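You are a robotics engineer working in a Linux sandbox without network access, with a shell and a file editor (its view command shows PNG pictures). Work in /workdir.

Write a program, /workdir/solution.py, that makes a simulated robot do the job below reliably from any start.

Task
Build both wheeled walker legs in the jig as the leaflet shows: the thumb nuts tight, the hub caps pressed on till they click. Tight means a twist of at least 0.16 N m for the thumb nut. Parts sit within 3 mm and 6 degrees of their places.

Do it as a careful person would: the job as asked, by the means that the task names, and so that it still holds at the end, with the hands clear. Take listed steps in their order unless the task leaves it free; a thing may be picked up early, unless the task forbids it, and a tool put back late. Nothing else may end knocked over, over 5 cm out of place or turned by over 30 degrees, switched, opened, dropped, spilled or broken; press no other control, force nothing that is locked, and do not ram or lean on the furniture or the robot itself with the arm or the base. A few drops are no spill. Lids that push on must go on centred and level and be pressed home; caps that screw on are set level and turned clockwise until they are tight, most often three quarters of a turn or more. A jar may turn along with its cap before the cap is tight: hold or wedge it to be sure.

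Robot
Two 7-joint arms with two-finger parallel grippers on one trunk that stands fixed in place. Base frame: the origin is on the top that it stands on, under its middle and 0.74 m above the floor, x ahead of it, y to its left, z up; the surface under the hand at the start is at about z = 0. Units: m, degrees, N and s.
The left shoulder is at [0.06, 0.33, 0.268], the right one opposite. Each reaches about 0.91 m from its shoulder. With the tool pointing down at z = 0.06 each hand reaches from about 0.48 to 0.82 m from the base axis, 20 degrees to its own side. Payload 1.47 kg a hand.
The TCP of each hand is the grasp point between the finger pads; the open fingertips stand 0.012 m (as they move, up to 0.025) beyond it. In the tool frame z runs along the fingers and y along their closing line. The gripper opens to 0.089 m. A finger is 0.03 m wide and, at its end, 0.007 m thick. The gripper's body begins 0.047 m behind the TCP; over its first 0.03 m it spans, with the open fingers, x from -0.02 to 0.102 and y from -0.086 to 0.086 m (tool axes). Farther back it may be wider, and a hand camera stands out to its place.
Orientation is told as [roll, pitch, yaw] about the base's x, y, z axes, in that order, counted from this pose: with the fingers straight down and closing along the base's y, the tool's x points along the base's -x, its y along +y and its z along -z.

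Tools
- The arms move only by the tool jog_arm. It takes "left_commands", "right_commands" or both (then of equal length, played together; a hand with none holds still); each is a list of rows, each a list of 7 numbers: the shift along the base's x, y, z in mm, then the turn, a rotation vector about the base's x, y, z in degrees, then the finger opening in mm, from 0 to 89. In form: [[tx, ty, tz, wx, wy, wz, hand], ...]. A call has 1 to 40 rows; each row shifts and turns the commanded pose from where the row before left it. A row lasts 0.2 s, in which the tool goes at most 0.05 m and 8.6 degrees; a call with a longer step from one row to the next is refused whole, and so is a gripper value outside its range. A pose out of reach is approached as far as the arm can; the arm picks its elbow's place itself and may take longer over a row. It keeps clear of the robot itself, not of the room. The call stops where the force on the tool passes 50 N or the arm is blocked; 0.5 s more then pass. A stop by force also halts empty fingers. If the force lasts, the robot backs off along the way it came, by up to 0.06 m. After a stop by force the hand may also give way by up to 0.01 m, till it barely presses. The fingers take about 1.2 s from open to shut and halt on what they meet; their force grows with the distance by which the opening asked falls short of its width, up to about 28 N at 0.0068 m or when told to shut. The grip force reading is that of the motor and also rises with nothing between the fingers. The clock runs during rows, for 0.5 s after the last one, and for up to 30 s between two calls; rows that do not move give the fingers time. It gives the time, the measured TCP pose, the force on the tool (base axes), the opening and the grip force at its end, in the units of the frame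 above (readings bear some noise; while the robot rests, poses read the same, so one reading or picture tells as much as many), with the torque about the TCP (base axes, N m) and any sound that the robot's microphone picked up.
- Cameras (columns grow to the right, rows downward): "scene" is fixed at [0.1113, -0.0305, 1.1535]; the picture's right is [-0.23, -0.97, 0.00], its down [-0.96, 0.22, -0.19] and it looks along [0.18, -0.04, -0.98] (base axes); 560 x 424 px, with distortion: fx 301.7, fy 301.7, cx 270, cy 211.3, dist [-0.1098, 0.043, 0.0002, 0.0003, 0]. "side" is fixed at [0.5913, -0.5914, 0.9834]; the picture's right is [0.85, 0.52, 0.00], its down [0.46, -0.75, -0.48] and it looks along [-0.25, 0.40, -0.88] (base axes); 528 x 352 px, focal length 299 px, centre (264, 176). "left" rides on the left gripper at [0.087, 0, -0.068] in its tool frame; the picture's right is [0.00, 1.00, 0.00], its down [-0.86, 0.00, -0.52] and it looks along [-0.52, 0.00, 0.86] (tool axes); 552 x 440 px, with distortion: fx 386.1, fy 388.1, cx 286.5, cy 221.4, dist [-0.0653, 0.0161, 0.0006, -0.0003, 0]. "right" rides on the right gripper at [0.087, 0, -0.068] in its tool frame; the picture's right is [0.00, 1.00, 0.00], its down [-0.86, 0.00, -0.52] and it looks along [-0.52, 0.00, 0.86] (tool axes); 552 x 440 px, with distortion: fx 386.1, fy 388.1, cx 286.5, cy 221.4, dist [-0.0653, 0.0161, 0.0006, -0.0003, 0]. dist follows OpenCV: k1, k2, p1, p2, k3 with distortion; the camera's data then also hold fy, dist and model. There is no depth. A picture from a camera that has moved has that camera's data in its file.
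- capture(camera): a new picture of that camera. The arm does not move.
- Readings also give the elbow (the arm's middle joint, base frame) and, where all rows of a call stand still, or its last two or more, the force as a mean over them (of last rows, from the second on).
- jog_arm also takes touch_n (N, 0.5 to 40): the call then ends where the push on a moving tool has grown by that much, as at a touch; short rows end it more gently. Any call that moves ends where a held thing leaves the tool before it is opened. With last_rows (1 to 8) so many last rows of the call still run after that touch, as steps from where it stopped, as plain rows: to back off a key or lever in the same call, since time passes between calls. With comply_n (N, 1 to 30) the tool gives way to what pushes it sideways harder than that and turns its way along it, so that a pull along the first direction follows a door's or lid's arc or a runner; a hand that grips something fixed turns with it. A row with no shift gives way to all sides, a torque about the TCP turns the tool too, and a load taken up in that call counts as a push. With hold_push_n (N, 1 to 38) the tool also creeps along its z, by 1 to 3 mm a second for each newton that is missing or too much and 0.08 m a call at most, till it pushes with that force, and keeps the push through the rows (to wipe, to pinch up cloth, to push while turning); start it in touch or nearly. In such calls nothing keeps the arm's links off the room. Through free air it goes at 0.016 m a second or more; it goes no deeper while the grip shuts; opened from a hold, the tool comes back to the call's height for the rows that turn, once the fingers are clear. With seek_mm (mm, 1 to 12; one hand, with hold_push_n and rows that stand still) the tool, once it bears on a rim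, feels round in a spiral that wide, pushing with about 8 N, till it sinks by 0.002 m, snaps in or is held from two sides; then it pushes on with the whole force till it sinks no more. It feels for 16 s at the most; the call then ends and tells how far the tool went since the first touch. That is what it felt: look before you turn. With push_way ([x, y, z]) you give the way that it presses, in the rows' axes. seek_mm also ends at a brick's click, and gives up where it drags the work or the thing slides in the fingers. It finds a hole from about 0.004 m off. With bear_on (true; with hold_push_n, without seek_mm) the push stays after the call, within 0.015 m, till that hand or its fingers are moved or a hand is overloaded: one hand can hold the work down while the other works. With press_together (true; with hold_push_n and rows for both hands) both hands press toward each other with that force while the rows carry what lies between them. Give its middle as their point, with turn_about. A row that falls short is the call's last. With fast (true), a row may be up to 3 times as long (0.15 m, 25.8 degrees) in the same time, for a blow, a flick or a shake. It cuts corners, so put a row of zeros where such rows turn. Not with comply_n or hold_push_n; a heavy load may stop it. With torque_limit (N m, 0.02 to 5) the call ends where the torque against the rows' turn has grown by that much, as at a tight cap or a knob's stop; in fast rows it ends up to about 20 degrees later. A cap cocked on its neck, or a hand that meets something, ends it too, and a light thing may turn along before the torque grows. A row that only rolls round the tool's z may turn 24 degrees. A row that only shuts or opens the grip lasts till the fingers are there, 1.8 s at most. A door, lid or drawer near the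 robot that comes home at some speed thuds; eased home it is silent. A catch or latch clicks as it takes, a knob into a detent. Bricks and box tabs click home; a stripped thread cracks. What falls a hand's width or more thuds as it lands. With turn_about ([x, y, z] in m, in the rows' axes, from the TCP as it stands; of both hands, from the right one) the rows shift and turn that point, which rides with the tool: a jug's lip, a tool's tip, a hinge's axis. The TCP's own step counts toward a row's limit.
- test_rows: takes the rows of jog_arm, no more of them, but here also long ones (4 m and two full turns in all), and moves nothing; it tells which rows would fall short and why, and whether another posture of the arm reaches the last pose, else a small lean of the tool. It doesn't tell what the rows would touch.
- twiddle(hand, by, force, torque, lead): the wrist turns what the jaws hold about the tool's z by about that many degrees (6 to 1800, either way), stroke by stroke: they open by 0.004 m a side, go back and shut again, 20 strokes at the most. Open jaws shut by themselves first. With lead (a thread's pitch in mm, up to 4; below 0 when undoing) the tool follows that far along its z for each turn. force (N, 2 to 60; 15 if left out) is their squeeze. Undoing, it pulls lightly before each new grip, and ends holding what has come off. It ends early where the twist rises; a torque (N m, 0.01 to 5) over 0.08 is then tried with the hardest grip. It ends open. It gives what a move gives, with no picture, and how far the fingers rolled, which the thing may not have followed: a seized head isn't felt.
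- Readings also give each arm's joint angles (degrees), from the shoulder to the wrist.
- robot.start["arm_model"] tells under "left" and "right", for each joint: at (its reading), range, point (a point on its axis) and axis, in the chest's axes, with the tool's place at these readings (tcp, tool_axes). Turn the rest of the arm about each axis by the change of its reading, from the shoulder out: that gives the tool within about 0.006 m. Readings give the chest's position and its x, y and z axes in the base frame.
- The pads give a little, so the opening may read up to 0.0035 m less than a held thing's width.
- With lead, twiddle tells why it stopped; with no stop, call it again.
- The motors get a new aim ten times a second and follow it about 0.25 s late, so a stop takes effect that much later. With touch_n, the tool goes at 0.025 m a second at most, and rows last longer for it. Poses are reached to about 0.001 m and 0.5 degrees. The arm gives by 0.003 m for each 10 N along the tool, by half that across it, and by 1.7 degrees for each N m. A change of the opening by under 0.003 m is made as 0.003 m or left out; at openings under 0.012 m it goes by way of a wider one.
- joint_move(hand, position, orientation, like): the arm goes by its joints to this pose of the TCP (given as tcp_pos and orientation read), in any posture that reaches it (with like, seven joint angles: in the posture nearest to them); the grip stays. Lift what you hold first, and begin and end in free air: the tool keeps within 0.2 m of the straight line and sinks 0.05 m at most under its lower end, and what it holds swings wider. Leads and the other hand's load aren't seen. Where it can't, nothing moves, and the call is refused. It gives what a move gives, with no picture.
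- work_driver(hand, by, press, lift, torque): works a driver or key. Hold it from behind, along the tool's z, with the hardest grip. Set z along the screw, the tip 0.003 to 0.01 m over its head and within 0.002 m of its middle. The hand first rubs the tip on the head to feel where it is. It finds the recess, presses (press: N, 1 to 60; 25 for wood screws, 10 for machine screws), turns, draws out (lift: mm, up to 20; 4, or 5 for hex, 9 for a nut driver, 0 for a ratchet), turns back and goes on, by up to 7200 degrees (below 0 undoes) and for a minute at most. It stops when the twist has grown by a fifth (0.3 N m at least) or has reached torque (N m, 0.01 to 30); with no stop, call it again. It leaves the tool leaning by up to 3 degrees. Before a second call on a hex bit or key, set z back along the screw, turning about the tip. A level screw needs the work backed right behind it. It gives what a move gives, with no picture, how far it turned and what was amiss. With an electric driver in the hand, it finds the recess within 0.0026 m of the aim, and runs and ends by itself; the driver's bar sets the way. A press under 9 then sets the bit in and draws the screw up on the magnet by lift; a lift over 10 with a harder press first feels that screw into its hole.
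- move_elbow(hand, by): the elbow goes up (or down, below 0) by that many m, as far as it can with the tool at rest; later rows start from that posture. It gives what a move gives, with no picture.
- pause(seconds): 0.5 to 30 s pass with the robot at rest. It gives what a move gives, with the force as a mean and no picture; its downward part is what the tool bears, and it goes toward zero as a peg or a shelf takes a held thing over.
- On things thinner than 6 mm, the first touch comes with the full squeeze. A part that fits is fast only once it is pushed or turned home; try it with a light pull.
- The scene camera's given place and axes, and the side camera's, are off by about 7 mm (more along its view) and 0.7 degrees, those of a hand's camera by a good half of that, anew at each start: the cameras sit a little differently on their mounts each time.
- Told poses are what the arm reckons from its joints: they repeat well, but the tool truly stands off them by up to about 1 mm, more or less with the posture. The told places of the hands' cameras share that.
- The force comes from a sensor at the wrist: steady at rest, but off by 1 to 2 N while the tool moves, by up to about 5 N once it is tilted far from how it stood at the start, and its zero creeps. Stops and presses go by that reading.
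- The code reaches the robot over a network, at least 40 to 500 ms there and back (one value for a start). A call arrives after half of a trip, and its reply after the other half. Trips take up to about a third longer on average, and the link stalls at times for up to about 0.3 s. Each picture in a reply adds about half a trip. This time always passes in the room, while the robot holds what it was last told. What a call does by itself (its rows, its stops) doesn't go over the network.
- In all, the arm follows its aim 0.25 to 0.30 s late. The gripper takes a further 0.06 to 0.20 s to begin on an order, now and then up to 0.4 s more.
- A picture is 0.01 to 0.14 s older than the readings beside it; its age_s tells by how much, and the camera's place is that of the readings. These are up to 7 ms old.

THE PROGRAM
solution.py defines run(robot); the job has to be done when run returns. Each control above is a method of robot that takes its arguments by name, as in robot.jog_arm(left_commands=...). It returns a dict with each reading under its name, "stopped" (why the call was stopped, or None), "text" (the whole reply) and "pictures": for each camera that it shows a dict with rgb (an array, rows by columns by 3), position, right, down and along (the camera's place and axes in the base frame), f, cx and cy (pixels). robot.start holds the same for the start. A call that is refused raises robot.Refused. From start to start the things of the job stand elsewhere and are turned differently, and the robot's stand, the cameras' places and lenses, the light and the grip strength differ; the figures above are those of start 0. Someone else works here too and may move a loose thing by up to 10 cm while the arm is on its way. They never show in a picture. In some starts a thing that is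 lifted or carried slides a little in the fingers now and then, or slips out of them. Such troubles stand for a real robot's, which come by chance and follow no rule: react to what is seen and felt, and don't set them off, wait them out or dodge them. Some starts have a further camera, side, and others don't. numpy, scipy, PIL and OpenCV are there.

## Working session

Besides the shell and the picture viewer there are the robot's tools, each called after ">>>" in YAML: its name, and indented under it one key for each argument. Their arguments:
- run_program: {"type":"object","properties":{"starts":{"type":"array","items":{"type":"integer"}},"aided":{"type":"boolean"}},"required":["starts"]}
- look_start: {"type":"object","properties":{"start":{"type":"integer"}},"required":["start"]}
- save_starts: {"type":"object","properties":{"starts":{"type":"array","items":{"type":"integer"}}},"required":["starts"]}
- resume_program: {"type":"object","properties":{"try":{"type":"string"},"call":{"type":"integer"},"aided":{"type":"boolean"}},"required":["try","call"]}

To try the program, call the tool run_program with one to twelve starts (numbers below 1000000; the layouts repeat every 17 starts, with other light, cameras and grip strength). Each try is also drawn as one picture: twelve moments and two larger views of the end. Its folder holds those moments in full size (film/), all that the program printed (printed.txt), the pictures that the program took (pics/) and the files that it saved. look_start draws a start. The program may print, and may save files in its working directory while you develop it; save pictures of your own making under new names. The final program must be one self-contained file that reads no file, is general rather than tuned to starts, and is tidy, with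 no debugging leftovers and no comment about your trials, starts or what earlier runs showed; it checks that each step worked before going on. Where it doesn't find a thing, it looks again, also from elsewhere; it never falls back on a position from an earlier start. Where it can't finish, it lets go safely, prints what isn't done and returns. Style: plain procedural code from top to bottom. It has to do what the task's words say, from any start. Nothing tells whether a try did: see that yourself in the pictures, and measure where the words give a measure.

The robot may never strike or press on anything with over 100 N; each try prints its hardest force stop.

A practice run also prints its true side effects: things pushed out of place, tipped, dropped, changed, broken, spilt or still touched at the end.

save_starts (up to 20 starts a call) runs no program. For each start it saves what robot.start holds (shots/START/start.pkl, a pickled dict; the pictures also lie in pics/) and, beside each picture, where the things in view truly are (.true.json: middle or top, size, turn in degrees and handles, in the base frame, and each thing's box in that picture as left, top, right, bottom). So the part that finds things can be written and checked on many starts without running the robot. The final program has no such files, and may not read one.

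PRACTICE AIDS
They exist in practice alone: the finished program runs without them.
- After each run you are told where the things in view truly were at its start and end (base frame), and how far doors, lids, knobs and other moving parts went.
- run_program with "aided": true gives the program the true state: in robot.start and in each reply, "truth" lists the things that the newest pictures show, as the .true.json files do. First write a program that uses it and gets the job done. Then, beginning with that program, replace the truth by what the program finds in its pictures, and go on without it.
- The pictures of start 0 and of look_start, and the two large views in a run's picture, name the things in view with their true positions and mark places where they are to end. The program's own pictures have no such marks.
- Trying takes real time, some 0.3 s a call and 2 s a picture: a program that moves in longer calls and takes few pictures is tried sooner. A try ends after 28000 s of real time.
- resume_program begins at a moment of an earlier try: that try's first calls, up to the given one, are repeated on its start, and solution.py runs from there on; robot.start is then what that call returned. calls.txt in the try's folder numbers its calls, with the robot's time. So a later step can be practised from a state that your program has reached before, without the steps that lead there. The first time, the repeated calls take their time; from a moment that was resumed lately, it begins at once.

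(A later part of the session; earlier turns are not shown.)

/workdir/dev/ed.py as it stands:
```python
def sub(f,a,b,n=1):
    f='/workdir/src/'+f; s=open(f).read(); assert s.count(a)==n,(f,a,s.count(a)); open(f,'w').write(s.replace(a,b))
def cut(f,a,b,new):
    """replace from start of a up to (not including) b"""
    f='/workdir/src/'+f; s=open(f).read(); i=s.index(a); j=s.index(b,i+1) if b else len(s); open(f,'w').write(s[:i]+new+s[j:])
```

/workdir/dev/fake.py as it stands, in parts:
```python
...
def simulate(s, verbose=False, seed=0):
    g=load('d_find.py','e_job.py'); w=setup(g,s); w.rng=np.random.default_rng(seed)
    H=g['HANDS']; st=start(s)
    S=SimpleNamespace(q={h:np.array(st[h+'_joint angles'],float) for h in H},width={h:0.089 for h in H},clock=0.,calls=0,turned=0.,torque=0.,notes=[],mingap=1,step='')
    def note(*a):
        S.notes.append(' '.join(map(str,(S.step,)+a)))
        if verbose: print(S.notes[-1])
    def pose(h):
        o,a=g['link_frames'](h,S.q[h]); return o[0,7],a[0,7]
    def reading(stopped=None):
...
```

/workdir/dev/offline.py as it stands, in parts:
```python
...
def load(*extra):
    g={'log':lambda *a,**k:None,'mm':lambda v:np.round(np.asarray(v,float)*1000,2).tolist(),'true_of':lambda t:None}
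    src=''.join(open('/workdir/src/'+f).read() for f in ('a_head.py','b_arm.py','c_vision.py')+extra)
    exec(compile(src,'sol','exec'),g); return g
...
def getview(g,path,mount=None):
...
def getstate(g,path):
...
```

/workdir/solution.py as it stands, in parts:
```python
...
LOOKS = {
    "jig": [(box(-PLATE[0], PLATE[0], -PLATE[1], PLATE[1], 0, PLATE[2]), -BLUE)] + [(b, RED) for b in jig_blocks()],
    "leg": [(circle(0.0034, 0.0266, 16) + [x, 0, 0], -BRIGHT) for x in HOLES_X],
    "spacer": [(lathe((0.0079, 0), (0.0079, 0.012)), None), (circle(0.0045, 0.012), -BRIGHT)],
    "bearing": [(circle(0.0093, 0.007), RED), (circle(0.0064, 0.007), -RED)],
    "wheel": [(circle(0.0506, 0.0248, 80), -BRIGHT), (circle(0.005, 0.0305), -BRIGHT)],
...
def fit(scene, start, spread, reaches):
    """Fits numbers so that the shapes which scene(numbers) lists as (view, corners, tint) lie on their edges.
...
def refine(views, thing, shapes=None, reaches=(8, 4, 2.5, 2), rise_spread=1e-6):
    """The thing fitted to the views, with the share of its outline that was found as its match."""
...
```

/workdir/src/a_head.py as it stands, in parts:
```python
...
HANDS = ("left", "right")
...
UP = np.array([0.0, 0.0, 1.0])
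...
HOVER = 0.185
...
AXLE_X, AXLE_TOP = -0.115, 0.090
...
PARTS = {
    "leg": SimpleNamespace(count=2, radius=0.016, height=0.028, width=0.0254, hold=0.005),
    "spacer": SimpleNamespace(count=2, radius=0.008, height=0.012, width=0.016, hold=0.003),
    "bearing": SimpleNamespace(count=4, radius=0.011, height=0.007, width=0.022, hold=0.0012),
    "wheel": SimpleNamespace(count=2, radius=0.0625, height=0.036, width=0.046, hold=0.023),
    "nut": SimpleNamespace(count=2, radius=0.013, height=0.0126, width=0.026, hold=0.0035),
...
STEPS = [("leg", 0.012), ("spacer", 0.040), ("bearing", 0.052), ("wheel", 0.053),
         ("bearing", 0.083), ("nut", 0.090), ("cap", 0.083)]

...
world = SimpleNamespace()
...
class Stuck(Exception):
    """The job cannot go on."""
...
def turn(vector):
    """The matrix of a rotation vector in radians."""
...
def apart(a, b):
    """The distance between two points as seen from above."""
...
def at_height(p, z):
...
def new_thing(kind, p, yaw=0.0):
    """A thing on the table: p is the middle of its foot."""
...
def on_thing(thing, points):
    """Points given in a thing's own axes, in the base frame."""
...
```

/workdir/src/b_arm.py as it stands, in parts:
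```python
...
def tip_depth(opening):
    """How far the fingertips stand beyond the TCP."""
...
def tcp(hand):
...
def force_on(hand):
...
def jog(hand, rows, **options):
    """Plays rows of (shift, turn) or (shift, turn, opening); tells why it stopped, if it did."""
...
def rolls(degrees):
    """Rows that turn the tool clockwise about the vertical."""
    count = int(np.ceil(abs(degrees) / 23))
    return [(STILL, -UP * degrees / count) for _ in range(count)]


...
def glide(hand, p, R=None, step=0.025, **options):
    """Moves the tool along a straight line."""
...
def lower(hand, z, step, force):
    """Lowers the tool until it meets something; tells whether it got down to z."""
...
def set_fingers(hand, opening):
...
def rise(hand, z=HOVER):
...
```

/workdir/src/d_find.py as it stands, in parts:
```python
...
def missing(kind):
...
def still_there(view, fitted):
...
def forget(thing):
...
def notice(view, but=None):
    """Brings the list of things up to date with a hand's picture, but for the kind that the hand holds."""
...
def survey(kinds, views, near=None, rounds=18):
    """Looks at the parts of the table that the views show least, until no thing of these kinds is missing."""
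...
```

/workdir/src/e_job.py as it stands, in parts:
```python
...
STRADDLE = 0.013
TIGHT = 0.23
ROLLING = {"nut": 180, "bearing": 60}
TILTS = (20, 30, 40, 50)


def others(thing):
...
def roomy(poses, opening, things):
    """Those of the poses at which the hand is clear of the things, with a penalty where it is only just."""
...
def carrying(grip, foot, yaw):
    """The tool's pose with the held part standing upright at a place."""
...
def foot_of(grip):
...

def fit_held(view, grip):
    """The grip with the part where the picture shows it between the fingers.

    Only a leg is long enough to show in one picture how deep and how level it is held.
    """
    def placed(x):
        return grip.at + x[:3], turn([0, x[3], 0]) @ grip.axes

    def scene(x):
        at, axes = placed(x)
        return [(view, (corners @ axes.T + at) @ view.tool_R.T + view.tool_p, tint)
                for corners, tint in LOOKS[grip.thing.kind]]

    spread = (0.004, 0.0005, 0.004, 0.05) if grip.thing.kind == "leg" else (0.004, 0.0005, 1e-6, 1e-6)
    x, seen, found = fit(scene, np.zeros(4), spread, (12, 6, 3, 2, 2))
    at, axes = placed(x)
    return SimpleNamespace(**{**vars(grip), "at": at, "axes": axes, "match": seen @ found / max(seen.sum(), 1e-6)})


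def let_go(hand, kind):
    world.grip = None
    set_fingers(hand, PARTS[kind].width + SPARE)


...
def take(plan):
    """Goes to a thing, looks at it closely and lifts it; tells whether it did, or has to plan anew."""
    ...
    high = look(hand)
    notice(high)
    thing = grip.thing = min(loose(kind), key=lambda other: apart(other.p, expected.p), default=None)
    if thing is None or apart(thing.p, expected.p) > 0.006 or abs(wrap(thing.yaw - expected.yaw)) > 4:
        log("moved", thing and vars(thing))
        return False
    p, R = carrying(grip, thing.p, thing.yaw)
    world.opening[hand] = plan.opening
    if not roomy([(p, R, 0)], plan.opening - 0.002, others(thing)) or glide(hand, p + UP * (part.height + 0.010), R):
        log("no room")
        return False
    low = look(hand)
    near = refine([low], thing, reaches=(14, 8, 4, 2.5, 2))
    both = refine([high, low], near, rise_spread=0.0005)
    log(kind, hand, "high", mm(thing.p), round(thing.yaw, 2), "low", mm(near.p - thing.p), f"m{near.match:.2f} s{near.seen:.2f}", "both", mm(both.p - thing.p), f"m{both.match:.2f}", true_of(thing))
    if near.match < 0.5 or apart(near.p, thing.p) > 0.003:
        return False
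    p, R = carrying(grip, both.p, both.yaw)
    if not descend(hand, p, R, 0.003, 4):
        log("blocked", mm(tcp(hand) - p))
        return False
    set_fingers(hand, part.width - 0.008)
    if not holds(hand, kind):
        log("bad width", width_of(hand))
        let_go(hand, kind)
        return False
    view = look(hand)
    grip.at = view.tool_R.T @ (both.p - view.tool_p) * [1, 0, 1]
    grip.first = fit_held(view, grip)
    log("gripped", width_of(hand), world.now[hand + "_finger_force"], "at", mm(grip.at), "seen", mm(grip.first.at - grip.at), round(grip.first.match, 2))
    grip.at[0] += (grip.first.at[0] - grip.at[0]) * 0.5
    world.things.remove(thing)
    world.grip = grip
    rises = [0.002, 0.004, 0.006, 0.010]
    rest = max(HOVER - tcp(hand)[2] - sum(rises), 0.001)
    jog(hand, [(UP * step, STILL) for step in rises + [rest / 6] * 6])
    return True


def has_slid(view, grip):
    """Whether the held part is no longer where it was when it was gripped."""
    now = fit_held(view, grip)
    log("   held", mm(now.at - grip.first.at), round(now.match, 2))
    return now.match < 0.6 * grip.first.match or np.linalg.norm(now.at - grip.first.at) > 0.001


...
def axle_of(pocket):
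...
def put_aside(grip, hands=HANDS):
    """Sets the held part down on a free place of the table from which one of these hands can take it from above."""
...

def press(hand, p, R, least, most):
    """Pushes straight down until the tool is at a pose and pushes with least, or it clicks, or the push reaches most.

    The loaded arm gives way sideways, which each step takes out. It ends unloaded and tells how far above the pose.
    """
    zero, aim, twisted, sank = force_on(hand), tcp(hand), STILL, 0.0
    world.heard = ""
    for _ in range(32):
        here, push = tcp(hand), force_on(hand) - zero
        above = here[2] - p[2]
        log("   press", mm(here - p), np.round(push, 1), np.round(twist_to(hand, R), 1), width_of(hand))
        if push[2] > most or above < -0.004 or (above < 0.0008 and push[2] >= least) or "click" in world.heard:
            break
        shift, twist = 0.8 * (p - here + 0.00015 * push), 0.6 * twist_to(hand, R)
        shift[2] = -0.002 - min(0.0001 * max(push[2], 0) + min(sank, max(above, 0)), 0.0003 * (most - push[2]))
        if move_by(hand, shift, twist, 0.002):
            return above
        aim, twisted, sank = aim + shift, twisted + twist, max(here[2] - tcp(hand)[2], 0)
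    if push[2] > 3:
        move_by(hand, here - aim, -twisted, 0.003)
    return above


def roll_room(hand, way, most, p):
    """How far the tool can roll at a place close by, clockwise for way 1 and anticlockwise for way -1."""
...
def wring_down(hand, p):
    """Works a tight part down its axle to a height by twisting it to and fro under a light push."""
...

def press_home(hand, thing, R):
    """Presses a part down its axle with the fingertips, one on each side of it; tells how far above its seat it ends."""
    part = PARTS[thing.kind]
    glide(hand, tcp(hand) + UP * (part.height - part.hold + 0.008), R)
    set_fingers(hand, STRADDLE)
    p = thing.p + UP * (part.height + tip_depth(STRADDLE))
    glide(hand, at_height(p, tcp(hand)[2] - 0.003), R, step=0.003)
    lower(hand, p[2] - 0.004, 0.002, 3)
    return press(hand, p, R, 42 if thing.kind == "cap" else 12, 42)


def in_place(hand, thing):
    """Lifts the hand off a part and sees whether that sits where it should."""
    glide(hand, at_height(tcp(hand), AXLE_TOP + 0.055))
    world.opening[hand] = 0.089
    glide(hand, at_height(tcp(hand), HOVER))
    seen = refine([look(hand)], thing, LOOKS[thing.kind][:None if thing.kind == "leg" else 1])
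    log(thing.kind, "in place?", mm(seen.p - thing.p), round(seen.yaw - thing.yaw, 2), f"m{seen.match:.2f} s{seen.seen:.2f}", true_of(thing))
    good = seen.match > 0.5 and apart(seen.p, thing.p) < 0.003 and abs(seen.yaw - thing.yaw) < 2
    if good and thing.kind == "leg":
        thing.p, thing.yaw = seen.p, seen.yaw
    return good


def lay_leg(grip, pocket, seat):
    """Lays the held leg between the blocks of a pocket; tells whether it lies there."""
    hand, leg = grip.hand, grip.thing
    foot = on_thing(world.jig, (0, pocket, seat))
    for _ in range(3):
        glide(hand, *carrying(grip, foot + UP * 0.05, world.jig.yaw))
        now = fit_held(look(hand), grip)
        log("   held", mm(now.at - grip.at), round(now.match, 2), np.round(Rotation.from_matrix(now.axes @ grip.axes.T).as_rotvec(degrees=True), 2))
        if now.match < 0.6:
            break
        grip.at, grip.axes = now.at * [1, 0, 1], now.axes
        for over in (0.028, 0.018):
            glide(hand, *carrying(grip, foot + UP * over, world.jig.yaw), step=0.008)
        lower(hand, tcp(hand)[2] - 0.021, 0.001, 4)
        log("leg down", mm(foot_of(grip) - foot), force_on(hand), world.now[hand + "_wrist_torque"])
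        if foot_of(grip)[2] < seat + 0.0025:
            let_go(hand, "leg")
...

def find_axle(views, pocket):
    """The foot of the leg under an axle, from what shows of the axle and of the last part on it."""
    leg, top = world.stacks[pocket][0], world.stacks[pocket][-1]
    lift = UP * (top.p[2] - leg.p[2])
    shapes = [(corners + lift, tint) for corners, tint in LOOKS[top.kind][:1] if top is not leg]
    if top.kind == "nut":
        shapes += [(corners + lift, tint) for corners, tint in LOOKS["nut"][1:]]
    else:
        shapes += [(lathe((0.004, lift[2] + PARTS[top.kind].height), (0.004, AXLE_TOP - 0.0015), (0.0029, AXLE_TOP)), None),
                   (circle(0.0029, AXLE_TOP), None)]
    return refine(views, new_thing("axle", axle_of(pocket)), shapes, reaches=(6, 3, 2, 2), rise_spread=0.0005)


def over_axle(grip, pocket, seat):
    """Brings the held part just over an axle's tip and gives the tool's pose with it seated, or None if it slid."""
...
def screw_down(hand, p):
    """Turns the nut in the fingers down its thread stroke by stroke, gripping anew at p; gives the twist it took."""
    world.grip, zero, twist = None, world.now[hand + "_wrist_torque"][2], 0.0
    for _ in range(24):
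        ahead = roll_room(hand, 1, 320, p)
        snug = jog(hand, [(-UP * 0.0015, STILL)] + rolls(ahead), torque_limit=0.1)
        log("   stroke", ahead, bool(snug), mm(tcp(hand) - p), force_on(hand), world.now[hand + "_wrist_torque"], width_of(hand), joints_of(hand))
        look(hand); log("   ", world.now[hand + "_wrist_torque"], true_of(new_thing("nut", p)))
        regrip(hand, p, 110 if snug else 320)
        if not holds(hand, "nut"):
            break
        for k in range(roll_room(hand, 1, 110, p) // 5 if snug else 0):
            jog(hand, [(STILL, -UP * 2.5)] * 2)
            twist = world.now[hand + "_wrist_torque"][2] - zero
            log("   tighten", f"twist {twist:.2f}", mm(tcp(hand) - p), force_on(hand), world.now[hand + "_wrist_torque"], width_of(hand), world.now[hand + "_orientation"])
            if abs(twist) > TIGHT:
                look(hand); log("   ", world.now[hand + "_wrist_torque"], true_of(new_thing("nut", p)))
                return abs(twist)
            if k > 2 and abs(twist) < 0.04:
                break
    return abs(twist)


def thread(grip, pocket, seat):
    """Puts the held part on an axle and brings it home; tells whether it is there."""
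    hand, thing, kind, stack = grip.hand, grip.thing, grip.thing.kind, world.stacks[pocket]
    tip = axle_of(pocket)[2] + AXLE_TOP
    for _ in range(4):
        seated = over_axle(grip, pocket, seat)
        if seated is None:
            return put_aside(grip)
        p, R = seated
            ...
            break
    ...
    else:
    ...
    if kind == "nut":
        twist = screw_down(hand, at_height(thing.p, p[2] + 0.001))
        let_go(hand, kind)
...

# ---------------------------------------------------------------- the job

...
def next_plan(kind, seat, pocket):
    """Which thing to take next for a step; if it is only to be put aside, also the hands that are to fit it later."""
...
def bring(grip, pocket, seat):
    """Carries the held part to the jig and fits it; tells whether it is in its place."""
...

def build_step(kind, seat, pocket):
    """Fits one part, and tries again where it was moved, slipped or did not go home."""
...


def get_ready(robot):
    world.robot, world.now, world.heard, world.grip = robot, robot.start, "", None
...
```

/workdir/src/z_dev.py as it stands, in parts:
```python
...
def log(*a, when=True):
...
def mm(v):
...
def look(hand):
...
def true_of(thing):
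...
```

```bash
cd /workdir/dev; cat > e2.py <<'EOF'
from ed import *
cut('e_job.py','def fit_held(','def let_go(','''def fit_held(view, grip):
    """The grip with the part where the picture shows it between the fingers.

    Only a leg is long enough to show in one picture how deep and how level it is held.
    """
    def placed(x):
        return grip.at + x[:3], turn([0, x[3], x[4]]) @ grip.axes

    def scene(x):
        at, axes = placed(x)
        return [(view, (corners @ axes.T + at) @ view.tool_R.T + view.tool_p, tint)
                for corners, tint in LOOKS[grip.thing.kind]]

    spread = (0.004, 0.002, 0.004, 0.05, 0.01) if grip.thing.kind == "leg" else (0.004, 0.0005, 1e-6, 1e-6, 1e-6)
    x, seen, found = fit(scene, np.zeros(5), spread, (12, 6, 3, 2, 2))
    at, axes = placed(x)
    return SimpleNamespace(**{**vars(grip), "at": at, "axes": axes, "match": seen @ found / max(seen.sum(), 1e-6)})


''')
cut('e_job.py','''    if not roomy([(p, R, 0)], plan.opening - 0.002''','''    p, R = carrying(grip, both.p, both.yaw)''','''    if (not roomy([(p, R, 0)], plan.opening - 0.002, others(thing))
            or glide(hand, p + UP * (part.height + 0.010), R, step=0.005, touch_n=8)):
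        log("no room")
        return False
    low = look(hand)
    near = refine([low], thing, reaches=(14, 8, 4, 2.5, 2))
    both = refine([high, low], near, rise_spread=0.0005)
    log(kind, hand, "high", mm(thing.p), round(thing.yaw, 2), "low", mm(near.p - thing.p), f"m{near.match:.2f} s{near.seen:.2f}", "both", mm(both.p - thing.p), f"m{both.match:.2f}", true_of(thing))
    if not still_there(low, near):
        forget(thing)
        return False
    if apart(near.p, thing.p) > 0.003:
        thing.p, thing.yaw = near.p, near.yaw
        return False
''')
sub('e_job.py','''    grip.at[0] += (grip.first.at[0] - grip.at[0]) * 0.5
''','''    grip.at += (grip.first.at - grip.at) * [0.5, 0.5, 0]
''')
sub('e_job.py','now.match < 0.6 * grip.first.match or','now.match < 0.3 or')
sub('e_job.py','''    world.heard = ""
    for _ in range(32):''','''    for _ in range(32):''')
sub('e_job.py','''        if push[2] > most or above < -0.004 or (above < 0.0008 and push[2] >= least) or "click" in world.heard:''',
'''        if push[2] > most or above < -0.004 or (above < 0.0008 and push[2] >= least) or clicked():''')
sub('e_job.py','''def press(hand, p, R, least, most):''','''def clicked():
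    return "snap" in world.heard or "click" in world.heard


def press(hand, p, R, least, most):''')
cut('e_job.py','def press_home(','def find_axle(','''def press_home(hand, thing, R):
    """Presses a part down with the fingertips, which straddle the axle; tells how far above its seat it ends."""
    part, opening = PARTS[thing.kind], 0.0 if thing.kind == "cap" else STRADDLE
    glide(hand, tcp(hand) + UP * (part.height - part.hold + 0.008), R)
    set_fingers(hand, opening)
    p = thing.p + UP * (part.height + tip_depth(opening))
    glide(hand, at_height(p, tcp(hand)[2] - 0.003), R, step=0.003)
    lower(hand, p[2] - 0.004, 0.002, 3)
    return press(hand, p, R, 42 if thing.kind == "cap" else 12, 42)


def in_place(hand, thing):
    """Lifts the hand off a part and sees whether that sits where it should, if need be from other sides."""
    glide(hand, at_height(tcp(hand), AXLE_TOP + 0.055))
    world.opening[hand] = 0.089
    glide(hand, at_height(tcp(hand), HOVER))
    for way, most in ((1, 0), (1, 60), (-1, 120)):
        if most:
            jog(hand, rolls(way * roll_room(hand, way, most, tcp(hand))))
        seen = refine([look(hand)], thing, LOOKS[thing.kind][:None if thing.kind == "leg" else 1])
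        log(thing.kind, "in place?", mm(seen.p - thing.p), round(seen.yaw - thing.yaw, 2), f"m{seen.match:.2f} s{seen.seen:.2f}", true_of(thing))
        if seen.match > 0.45 and apart(seen.p, thing.p) < 0.003 and abs(seen.yaw - thing.yaw) < 2:
            if thing.kind == "leg":
                thing.p, thing.yaw = seen.p, seen.yaw
            return True
    raise Dropped


def lay_leg(grip, pocket, seat):
    """Lays the held leg between the blocks of a pocket, by one picture of both; tells whether it lies there."""
    hand, leg, jig = grip.hand, grip.thing, world.jig
    for _ in range(4):
        glide(hand, *carrying(grip, on_thing(jig, (0, pocket, seat + 0.05)), jig.yaw))
        view = look(hand)
        now, jig = fit_held(view, grip), refine([view], world.jig, reaches=(5, 3, 2, 2))
        log("   held", mm(now.at - grip.at), round(now.match, 2), np.round(Rotation.from_matrix(now.axes @ grip.axes.T).as_rotvec(degrees=True), 2), "jig", mm(jig.p - world.jig.p), round(jig.yaw - world.jig.yaw, 2), round(jig.match, 2))
        if now.match < 0.6:
            break
        if jig.match < 0.5 or apart(jig.p, world.jig.p) > 0.003:
            jig = world.jig
        grip.at, grip.axes, foot = now.at, now.axes, on_thing(jig, (0, pocket, seat))
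        for over in (0.028, 0.018):
            glide(hand, *carrying(grip, foot + UP * over, jig.yaw), step=0.008)
        lower(hand, tcp(hand)[2] - 0.021, 0.001, 4)
        log("leg down", mm(foot_of(grip) - foot), force_on(hand), world.now[hand + "_wrist_torque"])
        if foot_of(grip)[2] < seat + 0.0025:
            let_go(hand, "leg")
            leg.p, leg.yaw = foot, jig.yaw
            return in_place(hand, leg)
    return put_aside(grip)


''')
sub('b_arm.py','    count = int(np.ceil(abs(degrees) / 23))','    count = 1 + int(abs(degrees) / 23)')
sub('e_job.py','''        look(hand); log("   ", world.now[hand + "_wrist_torque"], true_of(new_thing("nut", p)))
        regrip''','''        regrip''')
sub('e_job.py','''                look(hand); log("   ", world.now[hand + "_wrist_torque"], true_of(new_thing("nut", p)))
''','')
sub('a_head.py','("nut", 0.090)','("nut", 0.091)')
sub('e_job.py','at_height(thing.p, p[2] + 0.001))','at_height(thing.p, p[2]))')
cut('e_job.py','def thread(','# ---------------------------------------------------------------- the job','''def enter(grip, pocket, seat):
    """Starts the held part on an axle's tip and gives the tool's pose with it seated, or None if it does not go on."""
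    hand, tip = grip.hand, axle_of(pocket)[2] + AXLE_TOP
    for _ in range(4):
        seated = over_axle(grip, pocket, seat)
        if seated is None:
            break
        lower(hand, seated[0][2] + tip - 0.010 - seat, 0.001, 3)
        log("entered", mm(foot_of(grip) - at_height(seated[0] + seated[1] @ grip.at, 0)), force_on(hand))
        if foot_of(grip)[2] < tip - STARTED[grip.thing.kind]:
            return seated
        glide(hand, tcp(hand) + UP * 0.022)
    return None


def thread(grip, pocket, seat):
    """Puts the held part on an axle and brings it home; tells whether it is there."""
    hand, thing, kind, under = grip.hand, grip.thing, grip.thing.kind, world.stacks[pocket][-1]
    world.heard = ""
    seated = enter(grip, pocket, seat)
    if seated is None:
        return put_aside(grip)
    p, R = seated
    thing.p = at_height(p + R @ grip.at, seat)
    if kind == "nut":
        twist = screw_down(hand, at_height(thing.p, p[2]))
        let_go(hand, kind)
        if in_place(hand, thing) and twist < 0.2:
            raise Stuck("a nut does not get tight")
        return True
    if kind == "bearing":
        wring_down(hand, p + UP * (max(under.p[2] + PARTS[under.kind].height - PARTS[kind].hold - seat, 0) + 0.002))
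    else:
        if tcp(hand)[2] > p[2] + 0.012:
            glide(hand, p + UP * 0.008, R, step=0.004, touch_n=5)
        lower(hand, p[2] - 0.002, 0.001, 4)
    home = kind in ("spacer", "wheel") and tcp(hand)[2] < p[2] + 0.0012
    log("let go", mm(tcp(hand) - p), force_on(hand))
    let_go(hand, kind)
    for _ in range(2):
        if not home:
            above = press_home(hand, thing, R)
            home = clicked() if kind == "cap" else abs(above) < 0.003
            log("pressed", mm(above), world.heard)
    if in_place(hand, thing) and not home:
        raise Stuck(f"a {kind} does not go home")
    return True


''')
sub('e_job.py','''ROLLING = {"nut": 180, "bearing": 60}
''','''ROLLING = {"nut": 180, "bearing": 60}
STARTED = {"spacer": 0.004, "bearing": 0.0007, "wheel": 0.008, "nut": 0.0007, "cap": 0.008}
''')
cut('e_job.py','def build_step(','def get_ready(','''def search_for(kind, hand):
    """Looks for a part that has got away from a hand."""
    world.lost_at[kind], lacking = at_height(tcp(hand), 0), missing(kind)
    let_go(hand, kind)
    rise(hand)
    set_fingers(hand, 0.089)
    view = look(hand)
    notice(view)
    survey([kind], [view], near=world.lost_at[kind], rounds=10)
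    if missing(kind) >= lacking:
        raise Stuck(f"a {kind} has got away and cannot be found")


def build_step(kind, seat, pocket):
    """Fits one part, and tries again where it was moved, slipped or did not go on."""
    world.barred = {hand: [] for hand in HANDS}
    for _ in range(14):
        plan, takers = next_plan(kind, seat, pocket)
        try:
            grip = take(plan) and world.grip
            if grip and (put_aside(grip, takers) if takers else bring(grip, pocket, seat)):
                grip.thing.built = True
                world.stacks[pocket].append(grip.thing)
                world.things.append(grip.thing)
                return
        except Dropped:
            log("DROPPED", mm(tcp(plan.hand)))
            search_for(plan.thing.kind, plan.hand)
        rise(plan.hand)
    raise Stuck(f"a {kind} could not be fitted")


''')
EOF
python3 e2.py; cd ..; ./build.sh src/e_job.py src/z_dev.py src/x_test.py; python3 dev/names.py solution.py; grep -n "gripped\|DROP" runs/00[789]_start1/printed.txt runs/010_start1/printed.txt | cut -c1-150
cd dev; cat > t36.py <<'EOF'
from offline import *
import glob,re
from types import SimpleNamespace
from scipy.spatial.transform import Rotation
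g=load('d_find.py','e_job.py')
M={}
for d in sorted(glob.glob('/workdir/runs/013_*')):
    w=getstate(g,d+'/state_0.pkl'); cur=None
    for l in open(d+'/printed.txt'):
        m=re.match(r'\[(\d+) t\d+ r\d+\] (\w+) (left|right) high',l)
        if m: cur=m.group(2)
        m=re.match(r'\[(\d+) t\d+ r\d+\] gripped .* at (\[.*?\]) seen',l)
        first=bool(m)
        if m: at=np.array(eval(m.group(2)))/1000
        m=m or re.match(r'\[(\d+) t\d+ r\d+\]    held',l)
        if m:
            v=getview(g,f'{d}/view_{int(m.group(1)):04d}.pkl',w.mount)
            grip=SimpleNamespace(thing=g['new_thing'](cur,[0,0,0]),at=at,axes=g['DOWN']@g['spin'](180 if cur=='leg' else 0))
            f=g['fit_held'](v,grip)
            if first: f0=f
            M.setdefault(cur,[]).append((round(f.match,2),round(np.linalg.norm(f.at-f0.at)*1000,2),d[-3:],m.group(1)))
            if cur=='leg' and not first:
                j=g['refine']([v],w.jig,reaches=(5,3,2,2))
                ax=v.tool_R@f.axes; ly=np.degrees(np.arctan2(ax[1,0],ax[0,0]))
                print(d[-3:],m.group(1),'leg',(f.at-at)*1000,round(f.match,2),'legyaw',round(ly,2),'jig',(j.p-w.jig.p)[:2]*1000,'yaw',round(j.yaw,2),'was',round(w.jig.yaw,2),'m',round(j.match,2),'s',round(j.seen,2),'rel',round(ly-j.yaw,2),'tool yaw',v.now[v.camera+'_orientation'][2])
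for k,o in M.items(): print(k,len(o),sorted(o)[:6],'shift',sorted(o,key=lambda r:-r[1])[:4])
EOF
python3 t36.py | sed 's/np.float64//g'
```

```text
unused local axes in jacobian
unused local rolling in choose_posture
unused local centres in make_room
unused local radii in make_room
unused local their_radii in make_room
unused local moving in make_room
unused local y0 in box
unused local y1 in box
unused local z0 in box
unused local z1 in box
unused local inner in block
unused local sign in block
unused local a in block
unused local b in block
unused local sphere in robot_mask
unused local x in scene
unused local placed in scene
unused local tint in ring_probes
unused local scale in ring_probes
unused local tint in border_probes
unused local scale in border_probes
unused local s in border_probes
unused local log in spot
unused local plain in spot
unused local area in find_jig
unused local kind in loose
unused local x in leg_agrees
unused local poses in best_plan
unused local options in best_plan
unused local z in tour
unused local yaw in tour
unused local aside in tour
unused local moved in scene
unused local place in scene
unused local thing in others
unused local tilts in grasp_poses
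unused local at in scene
unused local axes in scene
unused local penalty in plan_fitting
unused local penalty in put_aside
unused local gap in put_aside
unused local seat in next_plan
unused local pocket in restore
unused globals ['os', 'run']
long lines [236, 329, 490, 538, 1227, 1246, 1421, 1436, 1461, 1501, 1508, 1595, 1688, 1690, 1702, 1750, 1764]
runs/007_start1/printed.txt:3:[101 t181 r267] gripped 0.0247 27.0 [0.2, 0.1, -0.1] [-0.57, 0.14, -0.36]
runs/007_start1/printed.txt:11:[143 t242 r374] gripped 0.0247 27.6 [-0.3, -0.3, 1.4] [0.57, -0.03, -0.23]
runs/007_start1/printed.txt:20:[182 t297 r471] gripped 0.0156 19.8 [0.0, 0.2, 0.4] [-0.32, 0.2, 0.16]
runs/007_start1/printed.txt:34:[257 t398 r664] gripped 0.0161 21.7 [0.6, 0.0, -0.4] [0.02, 0.15, 0.01]
runs/007_start1/printed.txt:47:[316 t481 r832] gripped 0.0216 27.1 [0.4, -0.1, 0.8] [-0.49, -0.22, 0.02]
runs/007_start1/printed.txt:60:[378 t565 r972] gripped 0.0221 27.5 [0.2, -0.1, -0.3] [0.02, -0.62, 0.73]
runs/007_start1/printed.txt:94:[463 t690 r1204] gripped 0.0475 26.3 [0.6, -0.2, -0.1] [-0.47, 0.2, -0.03]
runs/007_start1/printed.txt:105:[521 t773 r1363] gripped 0.0473 25.0 [-0.2, 0.1, 0.6] [-0.43, 0.29, 0.37]
runs/007_start1/printed.txt:135:[579 t867 r1553] gripped 0.0221 27.6 [0.3, -0.1, 0.7] [-0.01, -0.04, -0.85]
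runs/007_start1/printed.txt:166:[639 t960 r1745] gripped 0.0216 27.2 [0.5, -0.2, 0.7] [0.09, 0.53, -0.02]
runs/007_start1/printed.txt:197:[695 t1049 r2011] gripped 0.0252 26.9 [0.3, 0.4, 0.2] [0.01, 0.33, -0.29]
runs/007_start1/printed.txt:267:[763 t1241 r2488] gripped 0.0257 27.3 [0.8, 0.0, -1.1] [-0.41, -0.4, 0.05]
runs/007_start1/printed.txt:338:[828 t1514 r3082] gripped 0.0449 27.3 [0.4, 0.8, 0.9] [-0.46, -0.1, -0.18]
runs/007_start1/printed.txt:370:[888 t1599 r3257] gripped 0.0451 27.5 [1.0, -0.3, -1.2] [-0.11, 0.4, 0.35]
runs/008_start1/printed.txt:5:[304 t468 r919] gripped 0.0216 26.2 [0.0, -0.1, 0.8] [0.66, 0.38, -0.02]
runs/008_start1/printed.txt:13:[321 t493 r975] gripped 0.0216 26.7 [-0.4, -0.4, 0.8] [0.27, 0.68, -0.28]
runs/008_start1/printed.txt:59:[370 t565 r1201] gripped 0.0221 27.5 [0.4, 0.0, -0.2] [0.58, 0.47, -0.02]
runs/008_start1/printed.txt:109:[407 t623 r1334] gripped 0.0468 23.7 [0.2, 0.5, 2.8] [0.1, -0.65, -0.19]
runs/008_start1/printed.txt:158:[443 t680 r1447] gripped 0.048 27.5 [0.8, 0.4, 0.2] [0.56, -0.08, -0.31]
runs/008_start1/printed.txt:172:[455 t700 r1481] gripped 0.0473 25.9 [0.3, 0.9, 1.0] [-0.05, -0.1, 0.47]
runs/008_start1/printed.txt:220:[490 t755 r1597] gripped 0.0211 26.9 [0.3, -0.2, -0.3] [0.51, 0.33, 0.27]
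runs/009_start1/printed.txt:3:[306 t469 r41] gripped 0.0216 27.3 at [0.43, 0.0, 25.44] seen [0.11, 0.0, -0.0] 1.0
runs/010_start1/printed.txt:27:[394 t601 r410] gripped 0.0221 27.0 at [-0.51, 0.0, 26.97] seen [-0.31, 0.06, 0.0] 1.0
102 135 leg [ 0.373 -0.007 -0.177] 0.99 legyaw -0.01 jig [0.131 0.141] yaw 0.14 was 0.02 m 0.14 s 0.11 rel -0.15 tool yaw 179.9
102 160 leg [ 0.619 -0.026 -0.181] 0.97 legyaw 0.01 jig [-0.006 -0.056] yaw -0.03 was 0.02 m 0.13 s 0.15 rel 0.04 tool yaw 180.0
103 142 leg [ 0.373  0.093 -0.476] 1.0 legyaw -0.53 jig [-1.66   0.044] yaw 0.09 was -0.15 m 0.21 s 0.15 rel -0.62 tool yaw 179.6
103 183 leg [ 0.047  0.058 -0.272] 1.0 legyaw -0.65 jig [-0.305 -0.227] yaw -0.45 was -0.15 m 0.26 s 0.16 rel -0.2 tool yaw 179.5
104 83 leg [1.117 0.577 1.853] 0.8 legyaw 0.47 jig [ 0.458 -0.015] yaw 0.23 was 0.22 m 0.16 s 0.12 rel 0.24 tool yaw -179.8
104 107 leg [ 0.692  0.082 -0.323] 0.86 legyaw 0.63 jig [-0.381 -0.464] yaw -0.04 was 0.22 m 0.09 s 0.14 rel 0.68 tool yaw -179.5
105 113 leg [-0.09   0.138  0.115] 0.85 legyaw 0.4 jig [1.511 0.137] yaw 0.54 was -0.15 m 0.17 s 0.1 rel -0.14 tool yaw -179.8
105 119 leg [-0.135  0.115  0.082] 0.87 legyaw 0.17 jig [-1.612  0.205] yaw 0.48 was -0.15 m 0.15 s 0.09 rel -0.31 tool yaw 179.8
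105 144 leg [0.387 0.981 0.253] 0.96 legyaw -0.32 jig [ 0.389 -0.246] yaw -0.54 was -0.15 m 0.06 s 0.11 rel 0.22 tool yaw 179.8
107 104 leg [ 0.348  0.061 -0.021] 0.86 legyaw -1.1 jig [-0.442  0.455] yaw -0.1 was -0.93 m 0.05 s 0.12 rel -1.0 tool yaw 179.0
107 110 leg [ 0.474 -0.057 -0.169] 0.85 legyaw -0.96 jig [-0.681  0.476] yaw -0.11 was -0.93 m 0.05 s 0.12 rel -0.85 tool yaw 179.0
107 135 leg [ 0.334  0.183 -0.016] 0.98 legyaw -1.63 jig [-0.113  0.403] yaw -1.12 was -0.93 m 0.05 s 0.13 rel -0.51 tool yaw 179.3
107 160 leg [ 0.21   0.248 -0.127] 0.98 legyaw -1.94 jig [-0.004  0.456] yaw -1.15 was -0.93 m 0.05 s 0.13 rel -0.79 tool yaw 179.1
107 185 leg [ 0.166  0.19  -0.12 ] 0.98 legyaw -1.89 jig [0.102 0.446] yaw -1.1 was -0.93 m 0.05 s 0.13 rel -0.79 tool yaw 179.1
107 210 leg [ 0.204  0.207 -0.506] 0.98 legyaw -1.9 jig [-0.129  0.403] yaw -1.1 was -0.93 m 0.05 s 0.13 rel -0.8 tool yaw 179.1
107 235 leg [ 0.446  0.155 -0.138] 0.97 legyaw -2.12 jig [-0.035  0.501] yaw -1.18 was -0.93 m 0.05 s 0.13 rel -0.94 tool yaw 178.9
107 260 leg [ 0.319  0.289 -0.572] 0.96 legyaw -1.93 jig [0.051 0.514] yaw -1.1 was -0.93 m 0.05 s 0.13 rel -0.83 tool yaw 179.0
107 285 leg [ 0.161  0.316 -0.373] 0.99 legyaw -2.24 jig [0.731 0.602] yaw -1.14 was -0.93 m 0.06 s 0.14 rel -1.1 tool yaw 178.8
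107 310 leg [ 0.701  0.259 -0.175] 0.96 legyaw -2.07 jig [0.026 0.245] yaw -1.16 was -0.93 m 0.05 s 0.13 rel -0.91 tool yaw 178.9
107 335 leg [ 0.27   0.268 -0.322] 0.99 legyaw -1.97 jig [-0.023  0.301] yaw -1.15 was -0.93 m 0.05 s 0.12 rel -0.82 tool yaw 179.0
107 360 leg [ 0.339  0.225 -0.034] 0.97 legyaw -2.32 jig [-0.085  0.503] yaw -1.14 was -0.93 m 0.05 s 0.13 rel -1.17 tool yaw 178.6
107 385 leg [0.114 0.241 0.018] 0.97 legyaw -1.91 jig [-0.073  0.649] yaw -1.18 was -0.93 m 0.05 s 0.13 rel -0.73 tool yaw 179.1
107 410 leg [ 0.026  0.241 -0.12 ] 0.96 legyaw -1.89 jig [0.062 0.348] yaw -1.15 was -0.93 m 0.05 s 0.12 rel -0.74 tool yaw 179.1
108 98 leg [ 0.016 -0.065 -0.256] 1.0 legyaw 0.15 jig [-0.52  0.13] yaw 0.14 was 0.01 m 0.42 s 0.19 rel 0.01 tool yaw -179.8
109 123 leg [ 0.148 -0.067 -0.15 ] 0.98 legyaw -0.55 jig [-0.067  0.78 ] yaw -0.01 was -0.12 m 0.06 s 0.1 rel -0.54 tool yaw 179.6
109 148 leg [ 0.692  0.169 -0.491] 0.9 legyaw -0.12 jig [ 0.477 -0.107] yaw -0.22 was -0.12 m 0.29 s 0.18 rel 0.1 tool yaw 179.9
111 132 leg [ 0.11  -0.281 -0.173] 0.98 legyaw 0.17 jig [ 1.54  -0.024] yaw 0.78 was -0.16 m 0.08 s 0.11 rel -0.61 tool yaw 179.7
111 156 leg [ 0.078 -0.243 -0.41 ] 0.98 legyaw 0.29 jig [-0.075 -0.5  ] yaw 0.29 was -0.16 m 0.04 s 0.16 rel -0.0 tool yaw 179.8
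111 162 leg [ 0.095 -0.247 -0.417] 0.99 legyaw 0.46 jig [-0.131 -0.405] yaw 0.35 was -0.16 m 0.06 s 0.15 rel 0.1 tool yaw 180.0
111 168 leg [ 0.08  -0.278 -0.395] 0.98 legyaw 0.03 jig [ 1.744 -0.473] yaw 0.36 was -0.16 m 0.05 s 0.15 rel -0.32 tool yaw 179.5
111 198 leg [ 0.302 -0.185 -0.238] 0.99 legyaw 0.39 jig [ 0.098 -0.419] yaw 0.35 was -0.16 m 0.04 s 0.15 rel 0.04 tool yaw 179.9
112 101 leg [-3.235  0.035  4.084] 0.46 legyaw 0.3 jig [ 1.797 -0.064] yaw 0.47 was 0.16 m 0.06 s 0.11 rel -0.17 tool yaw 179.9
112 127 leg [ 0.052  0.042 -0.104] 1.0 legyaw 0.54 jig [0.598 0.089] yaw 0.3 was 0.16 m 0.34 s 0.15 rel 0.24 tool yaw -179.8
112 153 leg [-0.496 -0.085 -0.415] 1.0 legyaw 0.32 jig [-0.132  0.05 ] yaw -0.08 was 0.16 m 0.06 s 0.11 rel 0.39 tool yaw -179.9
113 138 leg [ 0.672 -0.056 -0.385] 0.88 legyaw -0.73 jig [-2.589 -0.108] yaw 0.06 was -0.73 m 0.08 s 0.12 rel -0.8 tool yaw 179.2
113 144 leg [ 0.956  0.003 -0.687] 0.87 legyaw -0.94 jig [-1.872  0.079] yaw 0.04 was -0.73 m 0.16 s 0.14 rel -0.98 tool yaw 179.0
113 150 leg [ 1.319  0.014 -1.078] 0.8 legyaw -0.91 jig [-1.806 -0.183] yaw 0.01 was -0.73 m 0.17 s 0.13 rel -0.92 tool yaw 179.0
113 181 leg [ 0.643 -0.07  -0.334] 0.83 legyaw -0.57 jig [-2.45  -0.291] yaw 0.12 was -0.73 m 0.06 s 0.11 rel -0.69 tool yaw 179.4
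113 187 leg [ 0.796 -0.021 -0.535] 0.84 legyaw -0.85 jig [-1.824 -0.289] yaw 0.0 was -0.73 m 0.15 s 0.13 rel -0.86 tool yaw 179.1
113 193 leg [ 0.923  0.014 -0.654] 0.86 legyaw -1.23 jig [-2.102 -0.195] yaw 0.02 was -0.73 m 0.19 s 0.13 rel -1.25 tool yaw 178.7
113 221 leg [ 0.66  -0.077 -0.09 ] 0.84 legyaw -0.61 jig [-2.468  0.053] yaw 0.09 was -0.73 m 0.06 s 0.12 rel -0.7 tool yaw 179.4
113 227 leg [ 0.769 -0.021 -0.203] 0.83 legyaw -1.02 jig [-2.333 -0.207] yaw 0.08 was -0.73 m 0.15 s 0.13 rel -1.1 tool yaw 178.9
113 233 leg [ 1.424 -0.019 -1.21 ] 0.83 legyaw -0.72 jig [-2.116 -0.324] yaw 0.02 was -0.73 m 0.15 s 0.13 rel -0.73 tool yaw 179.1
113 261 leg [ 0.404  0.015 -0.29 ] 0.87 legyaw -1.05 jig [-2.257 -0.168] yaw 0.13 was -0.73 m 0.15 s 0.13 rel -1.18 tool yaw 178.9
113 267 leg [ 0.793 -0.077 -0.758] 0.88 legyaw -0.64 jig [-2.078 -0.089] yaw 0.13 was -0.73 m 0.15 s 0.13 rel -0.76 tool yaw 179.2
113 273 leg [ 1.291 -0.143 -1.349] 0.79 legyaw -0.45 jig [-1.858 -0.188] yaw 0.01 was -0.73 m 0.17 s 0.13 rel -0.46 tool yaw 179.3
113 301 leg [ 0.608 -0.01  -0.187] 0.86 legyaw -0.8 jig [ 1.735 -0.127] yaw 0.12 was -0.73 m 0.13 s 0.12 rel -0.93 tool yaw 179.2
113 307 leg [ 1.059 -0.151 -0.621] 0.81 legyaw -0.7 jig [-2.147 -0.1  ] yaw 0.09 was -0.73 m 0.15 s 0.13 rel -0.79 tool yaw 179.1
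113 313 leg [ 1.659 -0.339 -1.472] 0.83 legyaw -0.41 jig [-2.181 -0.045] yaw 0.05 was -0.73 m 0.19 s 0.13 rel -0.46 tool yaw 179.3
113 341 leg [ 0.555 -0.071  0.046] 0.85 legyaw -0.67 jig [-2.514 -0.231] yaw 0.09 was -0.73 m 0.08 s 0.12 rel -0.76 tool yaw 179.3
113 347 leg [ 1.239 -0.135 -0.791] 0.87 legyaw -0.7 jig [-2.309 -0.215] yaw 0.12 was -0.73 m 0.17 s 0.14 rel -0.82 tool yaw 179.0
113 353 leg [ 8.369 -0.462 -6.475] 0.47 legyaw -0.78 jig [-2.237 -0.256] yaw 0.05 was -0.73 m 0.25 s 0.13 rel -0.82 tool yaw 179.3
113 381 leg [ 0.604 -0.085 -0.306] 0.81 legyaw -0.65 jig [-2.097 -0.125] yaw 0.16 was -0.73 m 0.06 s 0.11 rel -0.8 tool yaw 179.3
113 387 leg [ 0.741 -0.031 -0.48 ] 0.85 legyaw -0.67 jig [-1.865 -0.082] yaw 0.02 was -0.73 m 0.16 s 0.14 rel -0.69 tool yaw 179.2
113 393 leg [ 0.947  0.004 -0.765] 0.81 legyaw -0.96 jig [-2.492 -0.021] yaw 0.07 was -0.73 m 0.18 s 0.13 rel -1.04 tool yaw 178.9
113 421 leg [ 0.419 -0.072 -0.042] 0.85 legyaw -0.54 jig [-2.41   0.011] yaw 0.02 was -0.73 m 0.06 s 0.12 rel -0.56 tool yaw 179.5
113 427 leg [ 0.602  0.01  -0.189] 0.83 legyaw -0.73 jig [-2.343 -0.044] yaw 0.06 was -0.73 m 0.15 s 0.13 rel -0.8 tool yaw 179.2
113 433 leg [ 0.716  0.003 -0.405] 0.85 legyaw -0.48 jig [-2.185 -0.086] yaw 0.07 was -0.73 m 0.17 s 0.13 rel -0.54 tool yaw 179.4
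113 462 leg [ 0.473 -0.091 -0.318] 0.87 legyaw -0.83 jig [-2.583 -0.26 ] yaw 0.04 was -0.73 m 0.06 s 0.12 rel -0.87 tool yaw 179.2
113 468 leg [ 0.998  0.017 -0.881] 0.88 legyaw -0.69 jig [-2.563 -0.149] yaw 0.14 was -0.73 m 0.08 s 0.12 rel -0.83 tool yaw 179.2
113 474 leg [ 1.315 -0.143 -1.285] 0.84 legyaw -0.52 jig [-2.391 -0.252] yaw 0.05 was -0.73 m 0.19 s 0.13 rel -0.58 tool yaw 179.2
113 502 leg [ 0.707 -0.125 -0.215] 0.86 legyaw -0.24 jig [-2.401 -0.146] yaw -0.02 was -0.73 m 0.08 s 0.1 rel -0.22 tool yaw 179.7
113 508 leg [ 0.85  -0.119 -0.354] 0.84 legyaw -0.57 jig [-2.481 -0.069] yaw 0.13 was -0.73 m 0.15 s 0.13 rel -0.7 tool yaw 179.3
113 514 leg [ 1.506 -0.111 -1.174] 0.84 legyaw -1.04 jig [-2.37  -0.124] yaw 0.03 was -0.73 m 0.16 s 0.13 rel -1.07 tool yaw 178.7
113 542 leg [ 0.726 -0.075 -0.133] 0.86 legyaw -0.63 jig [-2.431 -0.199] yaw 0.09 was -0.73 m 0.06 s 0.12 rel -0.73 tool yaw 179.3
113 548 leg [ 1.177  0.049 -0.636] 0.87 legyaw -1.0 jig [-2.864 -0.262] yaw 0.16 was -0.73 m 0.05 s 0.12 rel -1.16 tool yaw 178.8
113 554 leg [ 1.39   0.036 -0.925] 0.88 legyaw -0.8 jig [-2.113 -0.291] yaw 0.02 was -0.73 m 0.2 s 0.13 rel -0.82 tool yaw 179.1
113 582 leg [ 0.579 -0.025 -0.487] 0.87 legyaw -0.56 jig [-2.711  0.211] yaw 0.2 was -0.73 m 0.07 s 0.12 rel -0.76 tool yaw 179.5
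113 588 leg [ 0.676 -0.054 -0.578] 0.84 legyaw -0.75 jig [-2.164 -0.128] yaw 0.1 was -0.73 m 0.15 s 0.13 rel -0.85 tool yaw 179.1
113 594 leg [ 1.307 -0.124 -1.285] 0.81 legyaw -0.96 jig [-2.188 -0.233] yaw 0.07 was -0.73 m 0.18 s 0.14 rel -1.03 tool yaw 178.9
115 119 leg [-0.055  0.089 -0.293] 1.0 legyaw -1.03 jig [-1.355  0.433] yaw -0.27 was -0.49 m 0.06 s 0.12 rel -0.76 tool yaw 179.5
115 125 leg [ 0.401 -0.118 -0.765] 1.0 legyaw -0.96 jig [-0.575  0.216] yaw -0.29 was -0.49 m 0.07 s 0.12 rel -0.68 tool yaw 179.4
115 149 leg [ 0.316  0.076 -0.319] 1.0 legyaw -1.15 jig [0.174 0.952] yaw -0.71 was -0.49 m 0.06 s 0.14 rel -0.43 tool yaw 179.3
115 155 leg [ 1.054 -0.245 -1.259] 0.99 legyaw -1.28 jig [-0.123  0.847] yaw -0.68 was -0.49 m 0.05 s 0.14 rel -0.6 tool yaw 179.2
115 161 leg [ 0.998 -0.15  -1.915] 0.36 legyaw -1.26 jig [-0.092  0.986] yaw -0.41 was -0.49 m 0.18 s 0.17 rel -0.86 tool yaw 179.7
116 86 leg [ 0.31   0.38  -0.154] 1.0 legyaw -0.65 jig [-0.218  0.026] yaw -0.28 was -0.34 m 0.21 s 0.14 rel -0.37 tool yaw 179.7
116 111 leg [ 0.163  0.358 -0.489] 1.0 legyaw -0.68 jig [ 3.545 -0.225] yaw -0.74 was -0.34 m 0.05 s 0.14 rel 0.06 tool yaw 179.7
leg 125 [((0.36), (1.7), '115', '161'), ((0.46), (5.54), '112', '101'), ((0.47), (10.1), '113', '353'), ((0.74), (0.0), '113', '336'), ((0.75), (0.0), '113', '133'), ((0.75), (0.0), '113', '456')] shift [((0.47), (10.1), '113', '353'), ((0.46), (5.54), '112', '101'), ((0.8), (1.93), '104', '83'), ((0.36), (1.7), '115', '161')]
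spacer 34 [((0.45), (0.0), '109', '198'), ((0.54), (0.06), '102', '217'), ((0.55), (0.01), '104', '166'), ((0.57), (0.05), '111', '289'), ((0.58), (0.02), '104', '135'), ((0.59), (0.05), '111', '260')] shift [((0.89), (0.24), '116', '138'), ((0.76), (0.2), '103', '210'), ((0.79), (0.15), '112', '255'), ((0.7), (0.1), '112', '221')]
bearing 34 [((0.74), (0.01), '111', '319'), ((0.74), (0.02), '104', '350'), ((0.74), (0.17), '116', '242'), ((0.78), (0.16), '104', '393'), ((0.79), (0.07), '116', '340'), ((0.83), (0.03), '109', '413')] shift [((0.9), (2.06), '112', '295'), ((0.74), (0.17), '116', '242'), ((0.78), (0.16), '104', '393'), ((1.0), (0.09), '111', '566')]
wheel 17 [((0.5), (0.0), '109', '376'), ((0.59), (0.0), '104', '275'), ((0.6), (0.0), '111', '486'), ((0.6), (0.05), '104', '281'), ((0.61), (0.0), '111', '425'), ((0.62), (0.04), '109', '352')] shift [((0.64), (0.1), '104', '310'), ((0.71), (0.07), '116', '310'), ((0.66), (0.06), '111', '493'), ((0.6), (0.05), '104', '281')]
nut 16 [((0.95), (0.0), '109', '551'), ((0.98), (0.05), '116', '491'), ((0.99), (0.0), '116', '482'), ((1.0), (0.0), '104', '426'), ((1.0), (0.0), '104', '493'), ((1.0), (0.0), '109', '485')] shift [((1.0), (0.13), '116', '422'), ((1.0), (0.11), '109', '494'), ((1.0), (0.11), '111', '681'), ((1.0), (0.05), '104', '435')]
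cap 18 [((0.52), (1.38), '104', '619'), ((0.55), (0.02), '104', '645'), ((0.62), (0.1), '116', '551'), ((0.67), (0.0), '104', '614'), ((0.67), (0.04), '116', '591'), ((0.7), (0.0), '104', '640')] shift [((0.52), (1.38), '104', '619'), ((0.91), (0.13), '104', '577'), ((0.62), (0.1), '116', '551'), ((0.89), (0.09), '111', '743')]
```

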